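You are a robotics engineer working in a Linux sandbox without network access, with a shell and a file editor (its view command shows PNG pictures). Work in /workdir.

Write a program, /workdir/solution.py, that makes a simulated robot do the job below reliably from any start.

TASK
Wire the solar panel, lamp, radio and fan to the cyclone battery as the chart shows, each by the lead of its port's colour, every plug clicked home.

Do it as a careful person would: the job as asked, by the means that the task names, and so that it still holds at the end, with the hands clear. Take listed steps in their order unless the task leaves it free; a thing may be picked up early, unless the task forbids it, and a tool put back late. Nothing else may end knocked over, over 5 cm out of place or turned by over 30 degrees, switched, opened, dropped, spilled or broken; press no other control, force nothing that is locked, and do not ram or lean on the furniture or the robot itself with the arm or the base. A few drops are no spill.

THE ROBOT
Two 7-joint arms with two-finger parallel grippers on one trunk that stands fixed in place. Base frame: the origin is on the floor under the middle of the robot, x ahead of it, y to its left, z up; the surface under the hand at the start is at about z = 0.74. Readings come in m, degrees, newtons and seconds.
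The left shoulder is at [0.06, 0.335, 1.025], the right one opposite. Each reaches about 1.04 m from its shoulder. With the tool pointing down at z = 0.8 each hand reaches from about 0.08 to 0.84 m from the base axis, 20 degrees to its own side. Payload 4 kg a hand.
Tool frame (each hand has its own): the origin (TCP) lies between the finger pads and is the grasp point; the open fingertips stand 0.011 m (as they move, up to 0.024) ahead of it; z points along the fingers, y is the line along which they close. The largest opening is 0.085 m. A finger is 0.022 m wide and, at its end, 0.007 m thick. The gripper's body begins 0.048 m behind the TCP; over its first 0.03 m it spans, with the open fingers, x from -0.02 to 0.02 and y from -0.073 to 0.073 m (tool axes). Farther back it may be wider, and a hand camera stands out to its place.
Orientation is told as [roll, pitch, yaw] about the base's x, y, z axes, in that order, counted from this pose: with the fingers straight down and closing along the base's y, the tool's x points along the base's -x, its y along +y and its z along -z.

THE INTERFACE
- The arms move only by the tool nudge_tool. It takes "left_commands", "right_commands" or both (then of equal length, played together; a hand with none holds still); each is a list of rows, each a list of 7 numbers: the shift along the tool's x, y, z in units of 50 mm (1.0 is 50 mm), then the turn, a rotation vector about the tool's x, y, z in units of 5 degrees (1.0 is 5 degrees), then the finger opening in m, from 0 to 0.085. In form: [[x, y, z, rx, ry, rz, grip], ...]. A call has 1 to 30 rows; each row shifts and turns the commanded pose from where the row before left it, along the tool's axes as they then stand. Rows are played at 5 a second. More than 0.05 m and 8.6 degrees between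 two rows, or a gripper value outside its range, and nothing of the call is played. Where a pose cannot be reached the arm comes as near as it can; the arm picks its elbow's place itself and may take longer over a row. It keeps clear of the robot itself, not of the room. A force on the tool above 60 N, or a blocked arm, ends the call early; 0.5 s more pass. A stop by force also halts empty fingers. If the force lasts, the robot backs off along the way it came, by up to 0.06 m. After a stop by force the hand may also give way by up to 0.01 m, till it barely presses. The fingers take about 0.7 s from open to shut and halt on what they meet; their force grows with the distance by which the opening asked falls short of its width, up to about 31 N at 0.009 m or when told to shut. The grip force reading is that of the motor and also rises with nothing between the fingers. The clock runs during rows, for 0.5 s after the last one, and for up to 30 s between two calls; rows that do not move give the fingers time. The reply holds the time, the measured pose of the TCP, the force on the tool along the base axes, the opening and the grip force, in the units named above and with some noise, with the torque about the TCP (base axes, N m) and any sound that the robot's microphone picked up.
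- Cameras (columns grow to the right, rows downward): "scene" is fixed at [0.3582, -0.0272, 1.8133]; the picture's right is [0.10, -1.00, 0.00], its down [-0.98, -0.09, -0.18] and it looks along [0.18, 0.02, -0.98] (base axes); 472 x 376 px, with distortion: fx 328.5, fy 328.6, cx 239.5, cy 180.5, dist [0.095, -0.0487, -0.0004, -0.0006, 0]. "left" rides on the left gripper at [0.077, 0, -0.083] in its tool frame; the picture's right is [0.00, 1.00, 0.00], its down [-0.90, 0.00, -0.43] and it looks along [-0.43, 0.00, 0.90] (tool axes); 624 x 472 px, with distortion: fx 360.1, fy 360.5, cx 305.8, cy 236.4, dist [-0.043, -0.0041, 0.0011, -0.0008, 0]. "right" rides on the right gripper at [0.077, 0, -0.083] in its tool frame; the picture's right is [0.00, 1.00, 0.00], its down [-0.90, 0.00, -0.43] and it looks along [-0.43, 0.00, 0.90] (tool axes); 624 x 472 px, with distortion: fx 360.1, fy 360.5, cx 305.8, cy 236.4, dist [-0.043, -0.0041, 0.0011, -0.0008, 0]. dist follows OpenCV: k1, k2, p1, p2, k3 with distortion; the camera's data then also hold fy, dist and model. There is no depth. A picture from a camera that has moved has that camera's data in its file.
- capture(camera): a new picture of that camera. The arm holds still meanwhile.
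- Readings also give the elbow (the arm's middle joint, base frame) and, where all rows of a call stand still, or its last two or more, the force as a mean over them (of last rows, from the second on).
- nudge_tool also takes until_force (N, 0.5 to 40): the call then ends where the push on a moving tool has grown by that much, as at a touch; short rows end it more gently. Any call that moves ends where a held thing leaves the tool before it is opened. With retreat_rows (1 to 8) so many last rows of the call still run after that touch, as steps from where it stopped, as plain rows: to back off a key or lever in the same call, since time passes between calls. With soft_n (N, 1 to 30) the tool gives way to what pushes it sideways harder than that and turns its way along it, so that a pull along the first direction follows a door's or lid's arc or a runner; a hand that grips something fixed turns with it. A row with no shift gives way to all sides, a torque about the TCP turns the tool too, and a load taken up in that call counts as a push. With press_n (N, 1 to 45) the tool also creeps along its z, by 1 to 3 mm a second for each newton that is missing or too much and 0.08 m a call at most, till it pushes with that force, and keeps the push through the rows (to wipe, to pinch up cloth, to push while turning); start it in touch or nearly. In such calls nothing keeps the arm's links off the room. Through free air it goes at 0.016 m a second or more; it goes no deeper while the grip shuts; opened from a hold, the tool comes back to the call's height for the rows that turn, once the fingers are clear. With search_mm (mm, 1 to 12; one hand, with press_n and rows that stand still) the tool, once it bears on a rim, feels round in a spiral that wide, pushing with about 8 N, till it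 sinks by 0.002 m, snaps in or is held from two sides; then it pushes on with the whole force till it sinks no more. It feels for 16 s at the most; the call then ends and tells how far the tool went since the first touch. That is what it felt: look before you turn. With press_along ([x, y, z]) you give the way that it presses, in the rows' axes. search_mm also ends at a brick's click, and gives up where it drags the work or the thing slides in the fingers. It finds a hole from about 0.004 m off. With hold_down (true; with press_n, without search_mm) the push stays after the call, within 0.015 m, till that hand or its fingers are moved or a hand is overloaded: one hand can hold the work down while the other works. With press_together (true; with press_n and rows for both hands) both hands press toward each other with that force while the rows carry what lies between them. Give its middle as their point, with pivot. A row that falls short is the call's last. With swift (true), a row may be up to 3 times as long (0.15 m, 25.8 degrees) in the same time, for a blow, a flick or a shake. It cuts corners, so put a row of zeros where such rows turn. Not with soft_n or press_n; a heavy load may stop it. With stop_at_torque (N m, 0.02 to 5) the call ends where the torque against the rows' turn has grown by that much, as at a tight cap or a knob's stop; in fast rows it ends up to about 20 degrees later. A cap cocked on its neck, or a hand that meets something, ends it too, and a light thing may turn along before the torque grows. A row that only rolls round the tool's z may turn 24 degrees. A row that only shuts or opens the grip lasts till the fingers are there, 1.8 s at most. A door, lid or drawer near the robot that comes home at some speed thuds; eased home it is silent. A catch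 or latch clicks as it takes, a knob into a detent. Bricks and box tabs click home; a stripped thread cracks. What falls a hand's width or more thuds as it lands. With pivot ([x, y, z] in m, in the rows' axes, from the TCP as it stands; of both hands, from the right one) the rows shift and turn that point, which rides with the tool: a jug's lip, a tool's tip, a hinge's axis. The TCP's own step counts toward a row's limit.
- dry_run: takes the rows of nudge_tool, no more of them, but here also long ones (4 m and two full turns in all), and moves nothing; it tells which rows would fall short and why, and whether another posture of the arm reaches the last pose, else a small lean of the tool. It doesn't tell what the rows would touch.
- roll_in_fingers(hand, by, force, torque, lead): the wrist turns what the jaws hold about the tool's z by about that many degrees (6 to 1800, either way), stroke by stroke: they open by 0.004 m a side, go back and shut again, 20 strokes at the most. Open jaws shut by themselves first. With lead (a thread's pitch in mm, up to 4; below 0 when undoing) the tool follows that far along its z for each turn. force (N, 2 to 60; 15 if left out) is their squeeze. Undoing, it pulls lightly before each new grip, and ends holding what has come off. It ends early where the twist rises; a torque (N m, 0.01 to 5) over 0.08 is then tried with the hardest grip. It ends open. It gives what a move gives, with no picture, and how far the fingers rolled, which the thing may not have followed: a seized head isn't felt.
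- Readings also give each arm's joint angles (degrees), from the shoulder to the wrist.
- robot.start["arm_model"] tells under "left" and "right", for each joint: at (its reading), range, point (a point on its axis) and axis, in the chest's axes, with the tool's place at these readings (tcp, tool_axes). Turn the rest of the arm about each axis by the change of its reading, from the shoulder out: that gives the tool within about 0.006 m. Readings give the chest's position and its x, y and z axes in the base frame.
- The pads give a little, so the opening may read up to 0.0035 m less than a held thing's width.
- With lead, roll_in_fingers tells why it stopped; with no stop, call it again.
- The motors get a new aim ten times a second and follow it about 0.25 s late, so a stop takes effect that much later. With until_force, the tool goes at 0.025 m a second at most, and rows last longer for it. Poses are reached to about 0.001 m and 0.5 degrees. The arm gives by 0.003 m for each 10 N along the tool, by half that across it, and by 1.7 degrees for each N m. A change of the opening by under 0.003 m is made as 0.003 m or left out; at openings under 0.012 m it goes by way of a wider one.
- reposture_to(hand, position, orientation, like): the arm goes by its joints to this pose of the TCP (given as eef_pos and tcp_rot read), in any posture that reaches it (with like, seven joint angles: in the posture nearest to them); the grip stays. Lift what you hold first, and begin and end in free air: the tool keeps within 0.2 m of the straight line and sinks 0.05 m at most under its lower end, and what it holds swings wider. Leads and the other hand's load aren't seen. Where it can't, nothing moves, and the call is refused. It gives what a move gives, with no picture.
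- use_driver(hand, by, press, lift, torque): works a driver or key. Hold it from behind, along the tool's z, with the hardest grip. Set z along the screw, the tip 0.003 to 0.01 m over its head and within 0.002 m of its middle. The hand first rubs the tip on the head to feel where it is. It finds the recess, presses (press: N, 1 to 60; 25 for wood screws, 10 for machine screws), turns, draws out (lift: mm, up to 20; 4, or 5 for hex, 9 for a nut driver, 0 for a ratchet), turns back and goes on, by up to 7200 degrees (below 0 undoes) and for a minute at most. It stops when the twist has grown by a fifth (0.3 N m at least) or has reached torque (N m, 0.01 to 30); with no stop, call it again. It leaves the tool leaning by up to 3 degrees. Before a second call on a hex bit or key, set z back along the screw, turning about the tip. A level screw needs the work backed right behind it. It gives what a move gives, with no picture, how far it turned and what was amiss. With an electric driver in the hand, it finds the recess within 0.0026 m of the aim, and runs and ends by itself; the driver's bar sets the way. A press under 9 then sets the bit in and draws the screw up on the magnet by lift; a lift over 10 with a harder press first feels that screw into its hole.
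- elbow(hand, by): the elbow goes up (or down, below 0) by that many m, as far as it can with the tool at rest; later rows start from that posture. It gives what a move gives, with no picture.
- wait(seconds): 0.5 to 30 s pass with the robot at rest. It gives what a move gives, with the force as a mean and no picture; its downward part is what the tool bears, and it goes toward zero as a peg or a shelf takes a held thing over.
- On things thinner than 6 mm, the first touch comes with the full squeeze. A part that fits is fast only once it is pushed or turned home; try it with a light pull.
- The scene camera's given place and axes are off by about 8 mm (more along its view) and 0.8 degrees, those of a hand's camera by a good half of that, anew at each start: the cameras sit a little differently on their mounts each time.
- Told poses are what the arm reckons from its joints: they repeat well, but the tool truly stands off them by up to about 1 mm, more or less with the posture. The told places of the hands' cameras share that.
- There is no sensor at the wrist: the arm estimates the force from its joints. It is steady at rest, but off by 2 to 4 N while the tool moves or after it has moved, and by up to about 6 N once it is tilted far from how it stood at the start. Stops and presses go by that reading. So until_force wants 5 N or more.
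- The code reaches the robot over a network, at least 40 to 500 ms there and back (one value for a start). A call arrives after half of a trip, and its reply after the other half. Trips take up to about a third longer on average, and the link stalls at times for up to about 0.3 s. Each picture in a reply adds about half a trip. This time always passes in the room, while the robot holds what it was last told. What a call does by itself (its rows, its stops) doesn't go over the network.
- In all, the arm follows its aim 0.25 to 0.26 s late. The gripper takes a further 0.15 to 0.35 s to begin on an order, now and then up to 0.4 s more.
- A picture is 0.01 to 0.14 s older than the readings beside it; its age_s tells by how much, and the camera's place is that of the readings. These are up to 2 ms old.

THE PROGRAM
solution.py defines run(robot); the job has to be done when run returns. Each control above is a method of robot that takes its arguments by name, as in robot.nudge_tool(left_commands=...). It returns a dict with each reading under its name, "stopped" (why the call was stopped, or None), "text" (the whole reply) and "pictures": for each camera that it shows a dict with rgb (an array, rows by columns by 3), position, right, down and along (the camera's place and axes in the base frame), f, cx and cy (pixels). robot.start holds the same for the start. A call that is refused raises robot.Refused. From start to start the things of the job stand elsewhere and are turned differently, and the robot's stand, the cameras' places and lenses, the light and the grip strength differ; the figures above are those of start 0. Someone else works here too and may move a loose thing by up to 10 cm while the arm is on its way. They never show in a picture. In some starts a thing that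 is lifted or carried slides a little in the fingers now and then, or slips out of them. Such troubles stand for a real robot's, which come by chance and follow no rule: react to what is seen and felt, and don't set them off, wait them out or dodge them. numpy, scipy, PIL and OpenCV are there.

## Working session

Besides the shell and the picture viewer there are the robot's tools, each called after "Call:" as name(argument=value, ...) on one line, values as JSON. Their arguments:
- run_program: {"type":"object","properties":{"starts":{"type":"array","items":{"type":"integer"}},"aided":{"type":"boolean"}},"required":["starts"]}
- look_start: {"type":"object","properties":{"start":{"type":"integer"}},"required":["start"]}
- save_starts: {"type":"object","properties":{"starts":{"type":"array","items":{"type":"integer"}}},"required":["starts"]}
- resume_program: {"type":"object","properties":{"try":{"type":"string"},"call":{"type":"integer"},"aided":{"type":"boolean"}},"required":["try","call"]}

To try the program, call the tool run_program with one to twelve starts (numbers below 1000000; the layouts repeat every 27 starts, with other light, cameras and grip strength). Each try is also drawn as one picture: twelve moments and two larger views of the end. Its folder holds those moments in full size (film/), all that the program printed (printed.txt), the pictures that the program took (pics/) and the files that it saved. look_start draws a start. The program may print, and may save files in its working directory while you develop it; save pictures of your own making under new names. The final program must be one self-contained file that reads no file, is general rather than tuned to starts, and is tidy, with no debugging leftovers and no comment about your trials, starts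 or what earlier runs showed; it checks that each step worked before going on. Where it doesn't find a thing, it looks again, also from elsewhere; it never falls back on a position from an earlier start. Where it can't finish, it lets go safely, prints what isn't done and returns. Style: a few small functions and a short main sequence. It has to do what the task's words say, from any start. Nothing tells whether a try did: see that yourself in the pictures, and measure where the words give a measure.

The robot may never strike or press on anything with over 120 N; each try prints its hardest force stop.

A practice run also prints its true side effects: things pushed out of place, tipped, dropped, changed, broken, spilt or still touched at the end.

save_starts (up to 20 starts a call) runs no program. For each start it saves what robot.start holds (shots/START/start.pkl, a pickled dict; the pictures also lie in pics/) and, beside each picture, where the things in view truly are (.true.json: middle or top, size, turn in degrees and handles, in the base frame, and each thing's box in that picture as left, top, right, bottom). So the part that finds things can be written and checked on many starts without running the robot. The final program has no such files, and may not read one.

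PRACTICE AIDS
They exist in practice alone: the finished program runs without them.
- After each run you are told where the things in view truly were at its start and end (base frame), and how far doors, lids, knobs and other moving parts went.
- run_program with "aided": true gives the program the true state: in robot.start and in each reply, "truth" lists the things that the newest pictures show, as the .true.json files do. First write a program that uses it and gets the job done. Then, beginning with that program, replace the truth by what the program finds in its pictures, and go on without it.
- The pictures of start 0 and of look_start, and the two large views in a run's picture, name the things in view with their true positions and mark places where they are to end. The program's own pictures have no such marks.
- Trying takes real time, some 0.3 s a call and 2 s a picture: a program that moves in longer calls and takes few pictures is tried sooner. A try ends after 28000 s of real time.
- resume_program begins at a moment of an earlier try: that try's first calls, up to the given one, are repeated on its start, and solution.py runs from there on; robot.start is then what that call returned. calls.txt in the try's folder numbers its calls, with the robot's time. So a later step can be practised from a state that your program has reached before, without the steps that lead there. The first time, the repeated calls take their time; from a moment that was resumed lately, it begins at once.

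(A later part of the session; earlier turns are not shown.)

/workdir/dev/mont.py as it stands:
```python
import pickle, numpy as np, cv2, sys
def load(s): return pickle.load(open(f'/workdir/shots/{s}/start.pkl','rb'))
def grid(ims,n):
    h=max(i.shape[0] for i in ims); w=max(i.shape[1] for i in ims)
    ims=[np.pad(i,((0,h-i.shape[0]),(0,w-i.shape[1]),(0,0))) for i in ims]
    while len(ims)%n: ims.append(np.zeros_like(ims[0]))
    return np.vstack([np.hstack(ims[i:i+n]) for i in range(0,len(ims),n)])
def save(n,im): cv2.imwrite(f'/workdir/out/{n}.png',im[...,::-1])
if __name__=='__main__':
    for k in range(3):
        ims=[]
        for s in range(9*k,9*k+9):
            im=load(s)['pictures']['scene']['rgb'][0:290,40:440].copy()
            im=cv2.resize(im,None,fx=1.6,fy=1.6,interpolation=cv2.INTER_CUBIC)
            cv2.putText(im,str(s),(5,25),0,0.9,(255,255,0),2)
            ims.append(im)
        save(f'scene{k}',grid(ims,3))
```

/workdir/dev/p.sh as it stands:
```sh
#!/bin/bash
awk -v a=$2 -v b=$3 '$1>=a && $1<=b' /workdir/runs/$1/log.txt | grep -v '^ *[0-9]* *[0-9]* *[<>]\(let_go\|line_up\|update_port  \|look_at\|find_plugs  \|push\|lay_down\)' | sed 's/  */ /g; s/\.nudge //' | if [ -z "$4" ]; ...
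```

Call:
run_program(starts=[29,68,72,47,57,79,56], aided=true)

```text
start 29: the program ran to its end; ended at 1579 s after 843 calls; force stops 5, the hardest at 68 N; side effects: none; picture: runs/027_start29/film.png
truly, at the start (base frame, m): red lead middle [0.245, 0.114, 0.729]; red plug middle [0.353, -0.043, 0.746], turned -94.0 degrees; red plug middle [0.355, 0.266, 0.746], turned -92.0 degrees; yellow lead middle [0.348, 0.003, 0.743]; yellow plug middle [0.442, -0.028, 0.746], turned -70.0 degrees; yellow plug middle [0.393, 0.071, 0.746], turned -70.0 degrees; blue lead middle [0.362, -0.178, 0.743]; blue plug middle [0.454, -0.143, 0.746], turned -106.0 degrees; blue plug middle [0.408, -0.259, 0.746], turned -106.0 degrees; green lead middle [0.296, -0.256, 0.743]; green plug middle [0.397, -0.088, 0.746], turned -84.0 degrees; green plug middle [0.417, -0.409, 0.746], turned -84.0 degrees; storm radio middle [0.547, -0.238, 0.808], turned -81.0 degrees; battery fan middle [0.544, -0.395, 0.838], turned -89.0 degrees; storm lamp middle [0.539, 0.113, 0.827], turned -85.0 degrees; cyclone battery middle [0.555, -0.05, 0.835], turned -90.0 degrees
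truly, at the end (base frame, m): red lead middle [0.379, 0.125, 0.756]; red plug middle [0.489, -0.028, 0.782], turned -90.0 degrees; red plug middle [0.49, 0.276, 0.782], turned -90.0 degrees; yellow lead middle [0.431, -0.058, 0.768]; yellow plug middle [0.488, 0.018, 0.782], turned -86.0 degrees; yellow plug middle [0.491, -0.143, 0.747], turned 32.0 degrees; blue lead middle [0.416, -0.177, 0.776]; blue plug middle [0.49, -0.122, 0.782], turned -90.0 degrees; blue plug middle [0.491, -0.233, 0.783], turned -89.0 degrees; green lead middle [0.385, -0.229, 0.755]; green plug middle [0.49, -0.075, 0.782], turned -90.0 degrees; green plug middle [0.491, -0.394, 0.782], turned -90.0 degrees; battery fan middle [0.556, -0.394, 0.838], turned -90.0 degrees; solar panel middle [0.556, 0.276, 0.862], turned -90.0 degrees
the plug did not click into the yellow port of the lamp
the yellow plug is no longer where it was seen
the yellow plug is no longer where it was seen
the yellow plug is no longer where it was seen
the yellow plug is no longer where it was seen
the yellow plug is no longer where it was seen
the yellow plug is no longer where it was seen
the fingers did not get a clean hold of the lead
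the plug has shifted in the fingers, or the yellow port of the lamp is out of sight
the plug has shifted in the fingers, or the yellow port of the lamp is out of sight
the plug has shifted in the fingers, or the yellow port of the lamp is out of sight
the fingers did not get a clean hold of the lead
the plug did not click into the yellow port of the lamp
no loose yellow plug was found
the right hand did not get there: stopped in row 8 (right hand): the force on the tool passed its limit at 68 N (the readings are from after the stop)
the left hand did not get there: stopped in row 3 (left hand): the force on the tool passed its limit at 60 N (the readings are from after the stop)
the left hand did not get there: stopped in row 3 (left hand): the force on the tool passed its limit at 63 N (the readings are from after the stop)
the left hand did not get there: stopped in row 4 (left hand): the force on the tool passed its limit at 60 N (the readings are from after the stop)
Not done: yellow port of the lamp

start 68: the program ran to its end; ended at 887 s after 499 calls; force stops 0; side effects: none; picture: runs/027_start68/film.png
truly, at the start (base frame, m): red lead middle [0.23, 0.239, 0.743]; red plug middle [0.333, 0.077, 0.747], turned -95.0 degrees; red plug middle [0.349, 0.388, 0.746], turned -95.0 degrees; yellow lead middle [0.323, 0.112, 0.743]; yellow plug middle [0.404, 0.066, 0.746], turned -86.0 degrees; yellow plug middle [0.384, 0.174, 0.746], turned -86.0 degrees; blue lead middle [0.276, -0.05, 0.743]; blue plug middle [0.373, -0.031, 0.746], turned -116.0 degrees; blue plug middle [0.309, -0.138, 0.746], turned -115.0 degrees; green lead middle [0.261, -0.137, 0.743]; green plug middle [0.391, 0.01, 0.746], turned -95.0 degrees; green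 plug middle [0.354, -0.309, 0.746], turned -95.0 degrees; storm radio middle [0.477, -0.137, 0.808], turned -82.0 degrees; cyclone battery middle [0.496, 0.057, 0.835], turned -90.0 degrees; battery fan middle [0.478, -0.287, 0.838], turned -101.0 degrees; storm lamp middle [0.481, 0.229, 0.827], turned -95.0 degrees
truly, at the end (base frame, m): red lead middle [0.323, 0.22, 0.755]; red plug middle [0.431, 0.08, 0.782], turned -89.0 degrees; red plug middle [0.441, 0.367, 0.782], turned -90.0 degrees; yellow lead middle [0.364, 0.177, 0.772]; yellow plug middle [0.43, 0.127, 0.782], turned -89.0 degrees; yellow plug middle [0.441, 0.224, 0.782], turned -90.0 degrees; blue lead middle [0.361, -0.073, 0.777]; blue plug middle [0.431, -0.013, 0.782], turned -90.0 degrees; blue plug middle [0.439, -0.131, 0.782], turned -90.0 degrees; green lead middle [0.327, -0.13, 0.756]; green plug middle [0.431, 0.033, 0.782], turned -89.0 degrees; green plug middle [0.44, -0.296, 0.782], turned -91.0 degrees; solar panel middle [0.506, 0.367, 0.862], turned -90.0 degrees; battery fan middle [0.506, -0.296, 0.838], turned -90.0 degrees; storm lamp middle [0.506, 0.224, 0.827], turned -90.0 degrees
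All eight plugs are home.

start 72: the program ran to its end; ended at 793 s after 444 calls; force stops 0; side effects: none; picture: runs/027_start72/film.png
truly, at the start (base frame, m): red lead middle [0.213, 0.018, 0.74]; red plug middle [0.317, -0.144, 0.747], turned -92.0 degrees; red plug middle [0.33, 0.171, 0.746], turned -94.0 degrees; yellow lead middle [0.317, -0.025, 0.743]; yellow plug middle [0.395, -0.077, 0.746], turned -90.0 degrees; yellow plug middle [0.383, 0.032, 0.746], turned -90.0 degrees; blue lead middle [0.272, -0.262, 0.745]; blue plug middle [0.337, -0.192, 0.746], turned -81.0 degrees; blue plug middle [0.351, -0.305, 0.746], turned -74.0 degrees; green lead middle [0.278, -0.268, 0.743]; green plug middle [0.402, -0.116, 0.746], turned -90.0 degrees; green plug middle [0.385, -0.436, 0.746], turned -99.0 degrees; storm lamp middle [0.484, 0.081, 0.827], turned -97.0 degrees; cyclone battery middle [0.505, -0.1, 0.835], turned -90.0 degrees; solar panel middle [0.488, 0.232, 0.862], turned -82.0 degrees; wiring chart middle [0.794, -0.1, 1.005], turned -90.0 degrees
truly, at the end (base frame, m): red lead middle [0.333, 0.078, 0.754]; red plug middle [0.439, -0.076, 0.781], turned -90.0 degrees; red plug middle [0.44, 0.234, 0.782], turned -90.0 degrees; yellow lead middle [0.367, 0.023, 0.777]; yellow plug middle [0.44, -0.029, 0.782], turned -90.0 degrees; yellow plug middle [0.44, 0.075, 0.783], turned -91.0 degrees; blue lead middle [0.366, -0.227, 0.771]; blue plug middle [0.438, -0.17, 0.782], turned -90.0 degrees; blue plug middle [0.44, -0.283, 0.782], turned -90.0 degrees; green lead middle [0.345, -0.273, 0.762]; green plug middle [0.438, -0.123, 0.781], turned -91.0 degrees; green plug middle [0.441, -0.428, 0.782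], turned -90.0 degrees; battery fan middle [0.506, -0.428, 0.838], turned -90.0 degrees; storm radio middle [0.506, -0.282, 0.808], turned -90.0 degrees; solar panel middle [0.506, 0.234, 0.862], turned -90.0 degrees
All eight plugs are home.

start 47: the program ran to its end; ended at 670 s after 401 calls; force stops 0; side effects: none; picture: runs/027_start47/film.png
truly, at the start (base frame, m): red lead middle [0.327, 0.272, 0.743]; red plug middle [0.409, 0.098, 0.746], turned -103.0 degrees; red plug middle [0.466, 0.404, 0.746], turned -103.0 degrees; yellow lead middle [0.319, 0.091, 0.743]; yellow plug middle [0.405, 0.055, 0.746], turned -79.0 degrees; yellow plug middle [0.372, 0.16, 0.746], turned -78.0 degrees; blue lead middle [0.371, -0.117, 0.743]; blue plug middle [0.427, -0.035, 0.746], turned -71.0 degrees; blue plug middle [0.455, -0.157, 0.746], turned -71.0 degrees; green lead middle [0.329, -0.146, 0.743]; green plug middle [0.444, 0.013, 0.746], turned -89.0 degrees; green plug middle [0.437, -0.309, 0.746], turned -89.0 degrees; storm lamp middle [0.581, 0.205, 0.827], turned -90.0 degrees; storm radio middle [0.581, -0.149, 0.808], turned -86.0 degrees; cyclone battery middle [0.594, 0.045, 0.835], turned -91.0 degrees; solar panel middle [0.568, 0.376, 0.862], turned -94.0 degrees
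truly, at the end (base frame, m): red lead middle [0.44, 0.215, 0.762]; red plug middle [0.529, 0.07, 0.781], turned -90.0 degrees; red plug middle [0.54, 0.375, 0.782], turned -91.0 degrees; yellow lead middle [0.463, 0.164, 0.769]; yellow plug middle [0.53, 0.117, 0.782], turned -91.0 degrees; yellow plug middle [0.54, 0.204, 0.782], turned -90.0 degrees; blue lead middle [0.46, -0.085, 0.775]; blue plug middle [0.527, -0.024, 0.782], turned -91.0 degrees; blue plug middle [0.54, -0.145, 0.782], turned -90.0 degrees; green lead middle [0.424, -0.134, 0.756]; green plug middle [0.528, 0.024, 0.782], turned -92.0 degrees; green plug middle [0.541, -0.295, 0.782], turned -90.0 degrees; solar panel middle [0.606, 0.375, 0.862], turned -90.0 degrees; battery fan middle [0.606, -0.295, 0.838], turned -90.0 degrees
the left hand did not get there: stopped in row 6 (left hand): the held thing left the tool
All eight plugs are home.

start 57: the program ran to its end; ended at 660 s after 405 calls; force stops 1, the hardest at 60 N; side effects: none; picture: runs/027_start57/film.png
truly, at the start (base frame, m): red lead middle [0.302, 0.122, 0.734]; red plug middle [0.406, -0.038, 0.746], turned -95.0 degrees; red plug middle [0.419, 0.27, 0.746], turned -95.0 degrees; yellow lead middle [0.338, 0.063, 0.743]; yellow plug middle [0.414, 0.009, 0.746], turned -91.0 degrees; yellow plug middle [0.405, 0.119, 0.746], turned -91.0 degrees; blue lead middle [0.362, -0.182, 0.743]; blue plug middle [0.445, -0.129, 0.746], turned -94.0 degrees; blue plug middle [0.424, -0.253, 0.746], turned -94.0 degrees; green lead middle [0.331, -0.265, 0.742]; green plug middle [0.407, -0.084, 0.746], turned -76.0 degrees; green plug middle [0.474, -0.399, 0.746], turned -76.0 degrees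; storm lamp middle [0.593, 0.132, 0.827], turned -79.0 degrees; cyclone battery middle [0.599, -0.045, 0.835], turned -86.0 degrees; solar panel middle [0.585, 0.285, 0.862], turned -98.0 degrees
truly, at the end (base frame, m): red lead middle [0.427, 0.121, 0.756]; red plug middle [0.53, -0.026, 0.781], turned -87.0 degrees; red plug middle [0.539, 0.279, 0.782], turned -90.0 degrees; yellow lead middle [0.464, 0.084, 0.774]; yellow plug middle [0.528, 0.021, 0.782], turned -86.0 degrees; yellow plug middle [0.54, 0.141, 0.782], turned -90.0 degrees; blue lead middle [0.466, -0.184, 0.778]; blue plug middle [0.538, -0.119, 0.782], turned -87.0 degrees; blue plug middle [0.54, -0.246, 0.783], turned -89.0 degrees; green lead middle [0.425, -0.233, 0.757]; green plug middle [0.534, -0.073, 0.782], turned -86.0 degrees; green plug middle [0.541, -0.387, 0.782], turned -90.0 degrees; battery fan middle [0.606, -0.387, 0.838], turned -90.0 degrees; solar panel middle [0.606, 0.279, 0.862], turned -90.0 degrees
All eight plugs are home.

start 79: the program ran to its end; ended at 595 s after 381 calls; force stops 0; side effects: none; picture: runs/027_start79/film.png
truly, at the start (base frame, m): red lead middle [0.293, 0.21, 0.743]; red plug middle [0.423, 0.069, 0.746], turned -85.0 degrees; red plug middle [0.383, 0.378, 0.746], turned -85.0 degrees; yellow lead middle [0.326, 0.148, 0.743]; yellow plug middle [0.418, 0.13, 0.746], turned -67.0 degrees; yellow plug middle [0.365, 0.227, 0.746], turned -67.0 degrees; blue lead middle [0.337, -0.038, 0.745]; blue plug middle [0.441, -0.044, 0.746], turned -126.0 degrees; blue plug middle [0.347, -0.121, 0.747], turned -120.0 degrees; green lead middle [0.328, -0.13, 0.743]; green plug middle [0.415, 0.049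, 0.746], turned -82.0 degrees; green plug middle [0.453, -0.288, 0.746], turned -85.0 degrees; storm lamp middle [0.549, 0.235, 0.827], turned -91.0 degrees; storm radio middle [0.53, -0.148, 0.808], turned -96.0 degrees; solar panel middle [0.54, 0.388, 0.862], turned -90.0 degrees; cyclone battery middle [0.555, 0.05, 0.835], turned -90.0 degrees
truly, at the end (base frame, m): red lead middle [0.382, 0.229, 0.755]; red plug middle [0.49, 0.074, 0.782], turned -90.0 degrees; red plug middle [0.49, 0.388, 0.782], turned -90.0 degrees; yellow lead middle [0.418, 0.178, 0.778]; yellow plug middle [0.49, 0.121, 0.782], turned -90.0 degrees; yellow plug middle [0.49, 0.234, 0.783], turned -91.0 degrees; blue lead middle [0.417, -0.084, 0.777]; blue plug middle [0.488, -0.02, 0.782], turned -90.0 degrees; blue plug middle [0.49, -0.151, 0.782], turned -92.0 degrees; green lead middle [0.382, -0.138, 0.755]; green plug middle [0.49, 0.027, 0.782], turned -90.0 degrees; green plug middle [0.489, -0.307, 0.781], turned -91.0 degrees; solar panel middle [0.556, 0.388, 0.862], turned -90.0 degrees; battery fan middle [0.556, -0.307, 0.838], turned -90.0 degrees; storm lamp middle [0.556, 0.234, 0.827], turned -90.0 degrees
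All eight plugs are home.

start 56: the program ran to its end; ended at 616 s after 395 calls; force stops 0; side effects: none; picture: runs/027_start56/film.png
truly, at the start (base frame, m): red lead middle [0.245, 0.114, 0.729]; red plug middle [0.353, -0.043, 0.746], turned -94.0 degrees; red plug middle [0.355, 0.266, 0.746], turned -92.0 degrees; yellow lead middle [0.348, 0.003, 0.743]; yellow plug middle [0.442, -0.028, 0.746], turned -70.0 degrees; yellow plug middle [0.393, 0.071, 0.746], turned -70.0 degrees; blue lead middle [0.362, -0.178, 0.743]; blue plug middle [0.454, -0.143, 0.746], turned -106.0 degrees; blue plug middle [0.408, -0.259, 0.746], turned -106.0 degrees; green lead middle [0.295, -0.257, 0.743]; green plug middle [0.397, -0.088, 0.746], turned -84.0 degrees; green plug middle [0.417, -0.41, 0.746], turned -84.0 degrees; storm lamp middle [0.539, 0.113, 0.827], turned -86.0 degrees; cyclone battery middle [0.555, -0.05, 0.835], turned -90.0 degrees; solar panel middle [0.544, 0.275, 0.862], turned -87.0 degrees; storm radio middle [0.547, -0.238, 0.808], turned -81.0 degrees
truly, at the end (base frame, m): red lead middle [0.38, 0.125, 0.755]; red plug middle [0.489, -0.027, 0.782], turned -90.0 degrees; red plug middle [0.491, 0.276, 0.782], turned -90.0 degrees; yellow lead middle [0.417, 0.078, 0.777]; yellow plug middle [0.49, 0.02, 0.782], turned -90.0 degrees; yellow plug middle [0.491, 0.116, 0.782], turned -90.0 degrees; blue lead middle [0.415, -0.176, 0.774]; blue plug middle [0.49, -0.12, 0.782], turned -90.0 degrees; blue plug middle [0.489, -0.233, 0.782], turned -90.0 degrees; green lead middle [0.379, -0.233, 0.756]; green plug middle [0.489, -0.074, 0.782], turned -90.0 degrees; green plug middle [0.49, -0.394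, 0.782], turned -90.0 degrees; battery fan middle [0.556, -0.395, 0.838], turned -90.0 degrees; solar panel middle [0.556, 0.276, 0.862], turned -90.0 degrees
All eight plugs are home.
```

```bash
cd /workdir/dev; python3 summ.py 027 | cut -c1-250 | head -80; grep -n "STOP" /workdir/runs/027_start57/log.txt | cut -c1-200
```

```text
== 027_start29 snaps 22 15 12 24 13 13 9 | gaps 0.6/.92 0.5/1.00 0.4/.97 0.3/1.00 1.6/.97 1.0/.97 0.8/.97 1.0/.97 0.3/.97 0.7/1.00 0.4/.97 1.7/.97 0.9/1.00 0.9/.97 1.1/1.00 0.5/.97 0.8/.97 0.3/1.00 1.9/1.00 0.9/.95 0.8/.92
   96 redB ROOM@103 R20 held[ 0.2 -0.6 0.2]-0.8 s0.84 err[ 2. -0.5 -0.8] y1 t88 i6:15* 
     ! 142 push stopped in row 5 (right hand): the force on the tool passed its limit at 60 N (the readings are from after th
   134 yellowD s3:8 y0.0 R20 held[-0.3 -0.7 0.1]0.4 s0.96 err[ 1.7 -0.9 0.3] y0 t90 i8:17 @169 the plug did not click into the yellow port of the lamp
     ! 183 find_plug heard: thud
   169 yellowD s5:28 y-0.1 R20 @186 the yellow plug is no longer where it was seen
   186 yellowD ROOM@193 R20 @214 the yellow plug is no longer where it was seen
   214 yellowD L20 @226 the yellow plug is no longer where it was seen
   226 yellowD L15 @236 the yellow plug is no longer where it was seen
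   236 yellowD ROOM@243 L15 @257 the yellow plug is no longer where it was seen
   471 yellowD ROOM@482 L15 @507 the yellow plug is no longer where it was seen
   507 yellowD ROOM@516 @525 the fingers did not get a clean hold of the lead
   525 yellowD ROOM@530 R10 held[1.5 0.9 0.7]-2.1 s0.23 err[ -0.4 1.9 -10.4] y5 t68 held[1.5 0.8 0.8]-2.4 s0.25 err[ 0. 1.9 -10.1] y5 t68 @559 the plug has shifted in the fingers, or the yellow port of the lamp is
   559 yellowD R10 held[1.5 1.2 0.7]-2.1 s0.23 err[ -0.1 1.9 -11.1] y5 t68 held[1.5 1. 0.8]-2.2 s0.18 err[ -0.4 2.5 -10.6] y5 t68 @582 the plug has shifted in the fingers, or the yellow port of the lamp is
   582 yellowD L10 held[0. 0. 0.]0.0 s0.00 err[ -2.4 1.4 -10.4] y5 t68 held[1.4 3. 0.7]-2.3 s0.22 err[ -0.6 5. -11.3] y5 t68 @606 the plug has shifted in the fingers, or the yellow port of the lamp is
   606 yellowD ROOM@615 @624 the fingers did not get a clean hold of the lead
     ! 694 push stopped in row 5 (left hand): the arm was blocked; the commanded pose is now the measured one
     ! 698 lay_down heard: thud
   658 yellowD L20 held[1.7 0.2 1.2]-4.2 s0.83 err[ 2.5 0.6 -5.1] y2 t79 i5:14 i10:42 @701 the plug did not click into the yellow port of the lamp
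   701 yellowD s15:28 y20.5 s7:27 y9.9 s7:25 y-0.0 @758 no loose yellow plug was found
     ! 770 make_room stopped in row 8 (right hand): the force on the tool passed its limit at 68 N (the readings are from after th
   758 yellowD ROOM@766 @770 the force on the tool passed its limit at 68 N (the readings are from 
     ! 784 make_room stopped in row 3 (left hand): the force on the tool passed its limit at 60 N (the readings are from after the
   770 yellowD ROOM@779 @784 the force on the tool passed its limit at 60 N (the readings are from 
     ! 795 make_room stopped in row 3 (left hand): the force on the tool passed its limit at 63 N (the readings are from after the
   784 yellowD ROOM@793 @795 the force on the tool passed its limit at 63 N (the readings are from 
     ! 806 make_room stopped in row 4 (left hand): the force on the tool passed its limit at 60 N (the readings are from after the
   795 yellowD ROOM@804 @806 the force on the tool passed its limit at 60 N (the readings are from 
== 027_start47 snaps 22 12 15 15 12 14 17 19 | gaps 0.1/.86 0.3/.97 0.9/.97 0.8/1.00 0.3/.92 0.8/.97 1.1/.97 0.1/.84
   96 redB L20 @110 the held thing left the tool
   133 yellowD s11:27 y0.4 ROOM@158 L20 held[-0.1 -0.4 0.2]0.4 s0.94 err[ 0.3 -0.3 0.3] y0 t90 i6:15* 
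== 027_start56 snaps 12 10 20 12 14 14 11 13 | gaps 1.5/.89 1.5/.97 0.5/.95 2.2/.97 0.7/.94 0.7/.97 1.4/.95 1.0/.97
   89 redB ROOM@96 R20 held[0.7 0.1 0.5]-1.7 s0.86 err[ 2.1 0.5 -0.2] y1 t87 i5:10* 
   176 yellowB ROOM@183 R20 held[-0.1 -0.1 0.1]0.2 s0.98 err[ 1.6 -0.2 0.4] y0 t90 i6:12* 
== 027_start57 snaps 10 9 13 10 18 10 12 10 | gaps 0.7/.97 0.5/.97 1.0/.97 0.2/1.00 1.3/.95 1.0/.97 2.1/.92 1.1/.93
     ! 53 push stopped in row 5 (left hand): the force on the tool passed its limit at 60 N (the readings are from after the
   178 yellowB ROOM@185 L20 held[0.2 0.1 0. ]0.3 s0.94 err[-0.8 0.3 0.7] y0 t90 i5:13 i3:10* 
== 027_start68 snaps 16 18 13 16 12 26 28 16 | gaps 0.8/.97 0.2/.97 0.3/1.00 0.7/.97 1.2/.92 0.2/.87 0.4/.92 1.0/.95
   44 redD s8:27 y0.1 ROOM@64 L10 held[-0.1 1.4 0.2]0.0 s0.97 err[-0.4 1.2 -0.1] y-0 t90 i5:14 i4:16* 
   101 redB ROOM@108 L20 held[0.4 1.3 0.3]-1.6 s0.82 err[ 0.3 1.9 -1. ] y1 t87 i6:17 i4:18* 
   210 yellowB ROOM@217 R20 held[0.2 0.9 0.1]-0.7 s0.96 err[-0.2 1.6 -1.3] y1 t87 i7:16* 
   420 greenB ROOM@427 L20 held[0.7 0.9 0.3]-1.1 s0.92 err[-0. 0.4 0.3] y-1 t90 i5:15 i4:16* 
== 027_start72 snaps 12 11 18 15 21 7 18 14 | gaps 2.4/1.00 0.6/.95 2.0/1.00 0.4/1.00 0.6/.97 0.4/.95 1.3/.95 0.4/.93
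   182 yellowB ROOM@189 R20 held[-0. 0.1 0.1]0.3 s1.00 err[0. 0.1 0.3] y-0 t90 i5:13 i4:15* 
   225 blueD s12:26 y-0.2 ROOM@258 L20 held[0.4 0.7 0.3]-0.2 s0.94 err[-0.7 1.1 0. ] y1 t90 i6:15 i6:21* 
   369 greenB ROOM@376 L20 held[0.3 0.9 0.2]-0.8 s0.88 err[-0.6 1. 0.3] y1 t90 i6:14* 
== 027_start79 snaps 14 13 25 15 18 12 11 10 | gaps 0.4/.97 2.3/1.00 1.8/.97 0.3/.97 0.5/.97 0.3/.97 0.4/.95 0.9/.97
   83 redB ROOM@90 L20 held[0.2 0.6 0.1]-0.6 s0.84 err[ 0.2 -0.1 -0.1] y0 t89 i6:13* 
73: 53    94         .nudge l [520.6 294.5 801. ] [0.1, -19.8, 0.4] F [-0.1, 2.0, 1.6] w 0.01 q [-8, 34, -18, 122, 71, 13, 106]  STOP !! stopped in row 5 (left hand): the force on the tool passed its 
```

```bash
cd /workdir/dev; ./p.sh 027_start29 134 226 | grep -v "^[0-9 ]*[<>]\(take\|find_plug\|examine\|fetch\)"; echo; ./p.sh 027_start57 45 58 q
```

```text
134 269 r [465.1 -26.2 849. ] [0.0, -21.2, -0.7] F [1.6, -0.1, -2.6] w 0.0205 
134 269 <plug_in None <redB [506.8 -27.7 782. ] -0.9>
134 269 >plug_in <yellowD [493.5 104.5 782. ] 4.6> 0
135 270 r [423.7 -26.2 850.1] [0.0, -21.2, -0.7] F [0.7, -1.9, -1.6] w 0.0205 
136 273 r [423.2 103.8 891.4] [-0.1, -15.0, 0.2] F [0.3, -0.5, -1.1] w 0.0205 
137 274 r [449.3 104.9 891.5] [0.0, -15.0, -0.2] F [0.0, -2.0, 0.0] w 0.0 
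138 274 .pic 138_right
138 274 <update_port True <yellowD [491. 107.8 782. ] 4.2>
138 274 >back_up <yellowD [491. 107.8 782. ] 4.2>
138 274 >shove <yellowD [491. 107.8 782. ] 4.2> (0.0900 0 0)
139 276 r [443.4 107.9 848.1] [0.3, -19.9, 0.1] F [0.9, -0.6, -0.1] w 0.0 
140 279 r [460.8 107.6 801.3] [-0.2, -20.1, -0.2] F [-0.3, -1.3, -0.6] w 0.0 {'until_force': 8} 
141 282 r [472.1 107.6 801.2] [-0.4, -19.7, -0.1] F [-8.2, -2.9, 2.9] w 0.0 
142 284 r [475.8 105.7 802.7] [-0.6, -19.9, 0.2] F [-0.1, -1.6, 0.2] w 0.0099 STOP !! stopped in row 5 (right hand): the force on the tool passed its limit at 60 N (the r
143 286 r [475.8 105.5 802.4] [-0.5, -19.8, 0.2] F [-0.3, -2.2, -0.1] w 0.0 
144 287 r [446. 105.3 822.6] [-0.5, -19.9, 0.2] F [-0.6, 0.5, -1.0] w 0.0 
145 289 r [450. 108.1 891.4] [0.0, -15.1, -0.3] F [0.4, -0.7, 0.9] w 0.0 
146 289 .pic 146_right
146 289 <update_port True <yellowD [499.6 115.9 782. ] 0.0>
146 289 <shove None <yellowD [499.6 115.9 782. ] 0.0>
146 289 <back_up None <yellowD [499.6 115.9 782. ] 0.0>
147 291 r [396.2 95.9 945.6] [0.1, -0.1, 0.3] F [2.3, -0.1, -0.7] w 0.0851 
148 291 .pic 148_right
148 291 ~fit <[407. 75. 746.5] 26.7> pitch -0.0 score 0.99 moved [0.2 1.5 0. ] | err [ 1.1 -1.4 -0.5] yaw -0 tilt 90
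148 291 ~fit <[455.2 -23.7 746.5] 26.9> pitch -0.0 score 0.76 moved [-0.8 1.2 0. ] | err [ 0.9 -2.1 -0.5] yaw -0 tilt 90
148 291 >pick right <[407. 75. 746.5] 26.7> yellow 20
149 294 r [372. 57.2 815.2] [0.1, -19.8, 26.4] F [-0.8, -0.5, -1.3] w 0.02 
150 294 .pic 150_right
150 294 ~fit <[407.4 75.4 746.6] 26.8> pitch 0.1 score 0.99 moved [0.6 0.1 0. ] | err [ 1.7 -1.3 -0.4] yaw -0 tilt 90
150 294 ~fit <[401. 72.4 752.4] 27.1> pitch -0.0 score 0.80 moved [-6.5 0.3 -0.1] | err [-5.4 -1.1 5.4] yaw 0 tilt 90
151 297 r [381. 62.1 785.9] [0.1, -19.8, 26.7] F [-1.7, -0.5, 0.3] w 0.02 {'until_force': 8} 
152 299 r [388. 65.6 768.3] [-0.4, -20.3, 26.8] F [-1.2, -0.1, 1.1] w 0.02 {'until_force': 8} 
153 301 r [388. 65.6 768.3] [-0.4, -20.3, 26.8] F [-1.2, -0.1, 1.1] w 0.0128 
153 301 <pick <[-12.9 0. 27.9] 0.1>
154 304 r [388.1 65.5 849.7] [-0.4, -20.4, 26.8] F [-1.7, -0.2, 0.4] w 0.0128 
155 306 r [438.3 65.9 869. ] [-0.5, -20.2, 0.3] F [0.4, -0.7, -1.8] w 0.0128 
156 306 .pic 156_right
156 306 ~fit <[459.7 65.1 847.3] 0.2> pitch 0.4 score 0.96 moved [-0.3 -0.7 0.1] | err [ 1.7 -0.9 0.3] yaw 0 tilt 90
156 306 <update_port True <yellowD [499.9 116.4 782. ] 0.3>
157 308 r [448.1 117.1 833.7] [-0.1, -19.8, 0.1] F [-0.1, 0.8, -1.4] w 0.0128 
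158 310 r [462.5 116.9 804.1] [-0.3, -19.8, 0.7] F [0.1, 0.6, -0.2] w 0.0128 
158 310 >insert right <yellowD [499.9 116.4 782. ] 0.3> 20
159 312 r [470.3 116.8 804.3] [-0.3, -19.5, 0.7] F [-7.6, -1.9, -0.3] w 0.0128 
160 314 r [471.7 117.3 804.2] [-0.8, -19.7, 0.9] F [-10.8, -3.1, 0.4] w 0.0128 
161 316 r [474.2 117. 804.2] [0.0, -19.7, 0.6] F [-9.5, -1.4, -2.2] w 0.0128 
162 317 r [477.3 116.7 804.9] [0.1, -19.7, 0.7] F [-9.3, -0.7, -2.1] w 0.0128 
163 319 r [480. 117.3 804.8] [-0.5, -20.2, 0.7] F [-8.7, -1.2, -0.8] w 0.0128 
164 321 r [481.2 116.6 804.9] [-0.4, -19.5, 0.9] F [-13.3, -0.6, 0.1] w 0.0128 
165 322 r [481.6 116.7 805.3] [-0.6, -19.2, 1.2] F [-17.4, -1.6, 0.5] w 0.0128 
166 324 r [481.6 116.8 805.3] [-0.6, -19.2, 1.0] F [-2.1, -0.1, -2.2] w 0.0128 
167 326 r [481.5 116.8 805.3] [-0.6, -19.2, 1.0] F [-1.5, -0.5, -1.9] w 0.0205 
168 329 r [445.5 116.5 792.2] [0.0, -20.0, 0.3] F [2.7, 1.1, -1.2] w 0.0205 
169 331 r [445.4 116.5 792. ] [0.0, -20.0, 0.3] F [2.3, 1.0, -1.2] w 0.0024 
169 331 <insert TROUBLE the plug did not click into the yellow port of the lamp
169 331 >put_back right <[388. 65.6 768.3] 26.7>
169 331 <put_back None
169 331 <plug_in TROUBLE the plug did not click into the yellow port of the lamp
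169 331 >plug_in <yellowD [499.9 116.4 782. ] 0.3> 1
170 333 r [455.2 117. 891.9] [0.1, -15.1, 0.1] F [1.9, 0.9, -2.6] w 0.0024 
171 333 .pic 171_right
171 333 <update_port True <yellowD [507. 115.9 782. ] -0.4>
171 333 >back_up <yellowD [507. 115.9 782. ] -0.4>
171 333 >shove <yellowD [507. 115.9 782. ] -0.4> (0.0900 0 0)
172 335 r [458.9 115.8 847.1] [-0.1, -19.6, 0.0] F [0.9, -0.7, 0.8] w 0.0024 
173 338 r [477. 115.6 801.5] [-0.2, -20.1, 0.0] F [-3.0, -0.6, 2.3] w 0.0024 {'until_force': 8} 
174 341 r [485.1 116.5 798. ] [-0.4, -19.6, 0.3] F [-15.7, -2.2, -0.3] w 0.0024 
175 343 r [485.3 115.6 798.1] [-0.4, -19.8, 0.3] F [-18.4, 0.3, -6.2] w 0.0024 
176 345 r [486.3 116.5 802. ] [-0.2, -20.3, 0.1] F [-23.9, -3.4, -4.0] w 0.0024 
177 347 r [486.3 116.9 801.6] [-0.1, -20.2, 0.3] F [-27.9, -3.4, -2.6] w 0.0024 
178 349 r [484.9 116.4 798.9] [-0.1, -20.1, 0.2] F [-2.3, -0.4, -2.7] w 0.0024 
179 350 r [456.2 116.8 820.8] [0.0, -20.3, 0.2] F [0.2, -0.1, -1.4] w 0.0024 
180 352 r [462.5 116.6 891.6] [-0.1, -15.3, 0.3] F [0.3, 0.4, -0.3] w 0.0024 
181 352 .pic 181_right
181 352 <update_port True <yellowD [507.6 116. 782. ] -0.1>
181 352 <shove None <yellowD [507.6 116. 782. ] -0.1>
181 352 <back_up None <yellowD [507.6 116. 782. ] -0.1>
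182 354 r [426.7 116.6 891.9] [-0.2, -15.1, 0.2] F [-0.1, 0.7, -0.1] w 0.0024 
183 355 r [404.9 95.9 946.3] [0.0, 0.2, -0.1] F [1.2, 0.4, -1.0] w 0.0851 !! heard: thud
184 355 .pic 184_right
184 355 ~fit <[455.3 52.8 746.5] -0.9> pitch -0.0 score 0.96 moved [-1.3 -0.7 -0. ] | err [ 1.4 -0.9 -0.5] yaw 0 tilt 90
184 355 ~fit <[431.8 164.1 746.5] 42.7> pitch -0.0 score 0.89 moved [-2.4 2.1 -0. ] | err [-0.4 1.2 -9.8] yaw 11 tilt 71
184 355 >pick right <[431.8 164.1 746.5] 42.7> yellow 20
185 359 r [402.8 137.2 815. ] [0.0, -20.3, 42.6] F [-0.4, 0.5, -1.1] w 0.0205 
186 359 .pic 186_right
186 359 ~fit <[431.8 163.3 746.5] 40.2> pitch -0.0 score 0.50 moved [-0.5 -0.6 0. ] | err [-0.7 0.5 -9.7] yaw 8 tilt 71
186 359 ~fit <[425.9 158.3 752.5] 41.0> pitch -0.0 score 0.55 moved [-8.2 -0.3 -0. ] | err [-6. -0.6 -1.5] yaw 9 tilt 71
186 359 <pick TROUBLE the yellow plug is no longer where it was seen
186 359 <plug_in TROUBLE the yellow plug is no longer where it was seen
186 359 >plug_in <yellowD [507.6 116. 782. ] -0.1> 2
187 361 r [402.7 137.3 849.8] [0.0, -20.3, 42.6] F [0.6, 0.0, 0.2] w 0.0205 
188 363 r [426.3 116.4 891.4] [-0.2, -14.9, 0.2] F [1.4, 0.7, -0.1] w 0.0205 
189 365 r [464.2 115.7 891.7] [0.3, -15.1, 0.0] F [0.4, -1.2, -0.8] w 0.0 
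190 365 .pic 190_right
190 365 <update_port True <yellowD [507.5 116.2 782. ] -0.0>
191 367 r [426. 115.4 891.4] [0.3, -15.1, 0.0] F [1.4, -1.1, -0.8] w 0.0 
192 369 r [404.2 97. 946.7] [-0.2, 0.0, 0.0] F [0.7, 0.4, -0.6] w 0.0851 
193 369 .pic 193_right
193 369 ~fit <[455.3 52.8 746.5] -0.8> pitch -0.0 score 0.97 moved [-1.2 -0.7 -0. ] | err [ 1.3 -1. -0.5] yaw 0 tilt 90
193 369 ~fit <[431.2 164.1 746.5] 44.1> pitch -0.0 score 0.87 moved [-1.1 -1.4 -0. ] | err [-0.8 1.6 -9.6] yaw 12 tilt 71
193 369 >make_room <[431.2 164.1 746.5] 44.1> <yellowD [507.5 116.2 782. ] -0.0> 1
194 372 r [ 404.6 49.6 1069.5] [0.1, -12.0, 0.0] F [0.0, 1.3, -2.0] w 0.0851 
195 377 .repos r [ 379.6 -550.7 1070.1] [0.1, 0.2, -50.0] F [1.3, 1.6, -3.9] w 0.0851 
196 380 .repos l [ 413.6 147. 1069.4] [0.0, -11.9, 0.1] F [2.1, -0.5, -0.9] w 0.0851 
197 382 l [414. 147.1 816.4] [-0.1, -8.0, 43.9] F [0.3, -1.6, -0.2] w 0.02 
198 385 l [416.8 150.2 785.1] [-0.1, -8.0, 44.4] F [-1.0, -0.4, -0.7] w 0.02 {'until_force': 8} 
199 387 l [418.5 152.2 765.7] [0.0, -8.0, 44.0] F [-0.2, -1.1, -0.6] w 0.02 {'until_force': 8} 
200 389 l [418.5 152.2 765.8] [0.0, -8.0, 44.0] F [-0.1, -1.1, -0.6] w 0.0128 
201 392 l [418.8 152. 796.4] [0.0, -8.0, 44.0] F [1.2, 2.1, -1.3] w 0.0128 
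202 394 l [413.8 164.5 796.1] [0.1, -8.2, 0.1] F [-0.4, -1.0, -1.5] w 0.0128 {'until_force': 7} 
203 396 l [414. 164.6 767.1] [-0.1, -7.7, 0.1] F [1.1, -0.8, 0.1] w 0.0128 {'until_force': 6} 
204 398 l [414. 164.7 767.3] [-0.1, -7.8, 0.1] F [1.1, -0.8, 0.3] w 0.0405 
205 400 l [406.1 164.3 816.6] [-0.1, -7.8, 0.1] F [-1.6, 0.3, -0.7] w 0.0405 
205 400 <make_room None <yellowD [507.5 116.2 782. ] -0.0>
206 402 l [406.7 163.9 849.9] [-0.1, -7.8, 0.1] F [-0.5, 0.0, 0.0] w 0.0405 
207 404 l [403.6 96.4 946.6] [0.2, 0.0, -0.2] F [0.3, -0.5, 1.2] w 0.0851 
208 404 .pic 208_left
208 404 ~fit <[430. 68.2 746.5] -21.2> pitch -0.0 score 0.90 moved [0.1 1.6 0. ] | err [ 1.1 -0. -0.5] yaw -0 tilt 90
208 404 ~fit <[437.1 167.9 746.5] 5.4> pitch 0.0 score 0.81 moved [-2.4 1.3 -0. ] | err [ -1.1 1.7 -11.6] yaw 1 tilt 68
208 404 >pick right <[437.1 167.9 746.5] 5.4> yellow 20
209 406 l [ 404.3 96.3 1069.8] [0.0, -11.9, 0.2] F [-0.2, 0.1, 0.2] w 0.0851 
210 410 .repos l [ 380. 550.7 1070.7] [0.0, -0.1, 50.2] F [0.5, -0.5, -0.7] w 0.0851 
211 414 .repos r [ 397.6 49.5 1070.3] [0.0, -12.1, 0.0] F [1.8, -1.1, 0.0] w 0.0851 
212 417 r [397.7 164.6 849.5] [-0.1, -19.8, 5.4] F [0.4, -2.1, -0.5] w 0.0851 
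213 419 r [397.8 164.1 815.2] [0.0, -20.1, 5.3] F [-0.9, 2.1, 1.3] w 0.0205 
214 419 .pic 214_right
214 419 ~fit <[436.8 166.6 746.5] 10.2> pitch -0.0 score 0.38 moved [-0.4 -1.2 -0. ] | err [ -1.4 0.5 -11.4] yaw 6 tilt 68
214 419 ~fit <[429.3 166.4 752.5] 16.1> pitch -0.0 score 0.48 moved [-7.8 -0.8 -0. ] | err [-6.1 0.7 -3.1] yaw 12 tilt 68
214 419 <pick TROUBLE the yellow plug is no longer where it was seen
214 419 <plug_in TROUBLE the yellow plug is no longer where it was seen
214 419 >plug_in <yellowD [507.5 116.2 782. ] -0.0> 3
215 421 r [397.5 163.9 849.9] [0.1, -20.1, 5.3] F [0.0, 0.4, -3.9] w 0.0205 
216 422 r [427. 116.9 891.9] [0.0, -15.2, 0.0] F [-0.4, -0.2, -2.5] w 0.0205 
217 424 r [462.9 115.4 890.8] [-0.1, -14.7, 0.0] F [0.7, -1.7, -0.3] w 0.0 
218 424 .pic 218_right
218 424 <update_port True <yellowD [506.8 116.3 782. ] -0.1>
219 426 r [426.9 115.4 891.4] [-0.1, -14.8, 0.0] F [0.6, -1.5, -1.3] w 0.0 
220 428 r [402.8 96.3 946.4] [0.2, 0.0, 0.1] F [2.5, 1.8, 0.0] w 0.0851 
221 428 .pic 221_right
221 428 ~fit <[429.6 67.1 746.5] -21.1> pitch -0.0 score 0.99 moved [-0.5 1.2 -0. ] | err [ 1.1 -1.3 -0.5] yaw -0 tilt 90
221 428 ~fit <[436.1 166.9 746.5] 6.0> pitch 0.0 score 0.71 moved [-2.7 2.5 -0. ] | err [ -2. 0.8 -11.2] yaw 2 tilt 68
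221 428 >pick left <[436.1 166.9 746.5] 6.0> yellow 20
222 430 r [ 403.3 50. 1069.6] [-0.2, -11.8, 0.1] F [0.2, 0.3, -2.1] w 0.0851 
223 435 .repos r [ 379.8 -550. 1070. ] [0.0, -0.1, -49.9] F [2.1, 0.4, -0.9] w 0.0851 
224 438 .repos l [ 396.9 162. 1069.8] [0.3, -12.1, -0.2] F [0.2, 0.6, 0.2] w 0.0851 
225 441 l [396.6 162.1 815. ] [-0.4, -20.0, 6.3] F [-1.8, -0.6, 1.7] w 0.02 
226 441 .pic 226_left
226 441 ~fit <[436.8 167.3 746.5] 11.8> pitch -0.0 score 0.41 moved [0.7 0.3 0. ] | err [ -1.4 1.2 -11.4] yaw 8 tilt 68
226 441 ~fit <[429.3 166.6 752.5] 13.8> pitch -0.0 score 0.48 moved [-6.8 0.4 -0. ] | err [-6.1 0.9 -3.1] yaw 10 tilt 68
226 441 <pick TROUBLE the yellow plug is no longer where it was seen
226 441 <plug_in TROUBLE the yellow plug is no longer where it was seen
226 441 >plug_in <yellowD [506.8 116.3 782. ] -0.1> 4

 45 80 l [450.9 -47.9 864.8] [-0.1, -22.2, -0.2] F [0.6, 0.5, 1.3] w 0.0 q [33, 40, -33, 98, 56, 49, 84] 
 46 82 l [450.4 287.5 891.5] [-0.1, -14.9, 0.0] F [1.5, 0.2, 0.6] w 0.0 q [-30, 22, -48, 123, 39, 32, 134] 
 47 84 l [480.3 287. 890.4] [0.0, -14.9, 0.0] F [-0.7, -0.5, 2.2] w 0.0 q [-28, 26, -46, 118, 40, 34, 135] 
 48 84 .pic 048_left
 48 84 <update_port True <redD [534.2 291.5 782. ] -7.4>
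 48 84 <examine False <redD [534.2 291.5 782. ] -7.4>
 48 84 >back_up <redD [534.2 291.5 782. ] -7.4>
 48 84 >shove <redD [534.2 291.5 782. ] -7.4> (0.0900 0 0)
 49 85 l [486.8 291.2 848.6] [-0.1, -20.2, 0.1] F [0.8, 0.5, 0.2] w 0.0 q [-16, 27, -30, 126, 59, 18, 116] 
 50 88 l [503.1 292.1 800.3] [0.4, -20.0, -0.1] F [0.9, 1.2, 0.0] w 0.0 q [-2, 33, -12, 126, 77, 9, 98] {'until_force': 8} 
 51 91 l [516. 291.6 800.4] [0.4, -19.7, -0.2] F [-6.9, 0.8, 5.3] w 0.0 q [-6, 34, -17, 123, 72, 13, 105] 
 52 93 l [516.2 291.6 800.6] [0.4, -19.2, -0.3] F [-12.2, 0.1, 4.3] w 0.0 q [-8, 35, -20, 122, 69, 14, 107] 
 53 94 l [520.6 294.5 801. ] [0.1, -19.8, 0.4] F [-0.1, 2.0, 1.6] w 0.01 q [-8, 34, -18, 122, 71, 13, 106] STOP !! stopped in row 5 (left hand): the force on the tool pas
 54 96 l [520.9 292.7 801.5] [0.0, -20.0, 0.2] F [1.1, 1.5, 0.6] w 0.0 q [-7, 34, -18, 122, 71, 13, 106] 
 55 97 l [490.8 293.1 821.1] [0.0, -20.0, 0.3] F [-0.1, -0.2, 0.5] w 0.0 q [-9, 30, -20, 127, 69, 13, 106] 
 56 98 l [495.6 290.6 891.8] [0.2, -15.0, -0.2] F [1.2, 0.4, 1.1] w 0.0 q [-28, 27, -46, 116, 41, 36, 136] 
 57 98 .pic 057_left
 57 98 <update_port True <redD [539.9 292.2 782. ] -7.9>
 57 98 <shove None <redD [539.9 292.2 782. ] -7.9>
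 57 98 >shove <redD [539.9 292.2 782. ] -7.9> (0.0155 -0.0138 0)
 58 100 l [495.5 300.6 848. ] [-0.1, -20.1, 0.3] F [-0.3, 0.5, 0.3] w 0.0 q [-18, 28, -31, 125, 58, 19, 119] 
```

```bash
cd /workdir/dev; python3 show.py 027_start29 135 146 150 170 180 186 193 212 222
```

```text
(no output)
```

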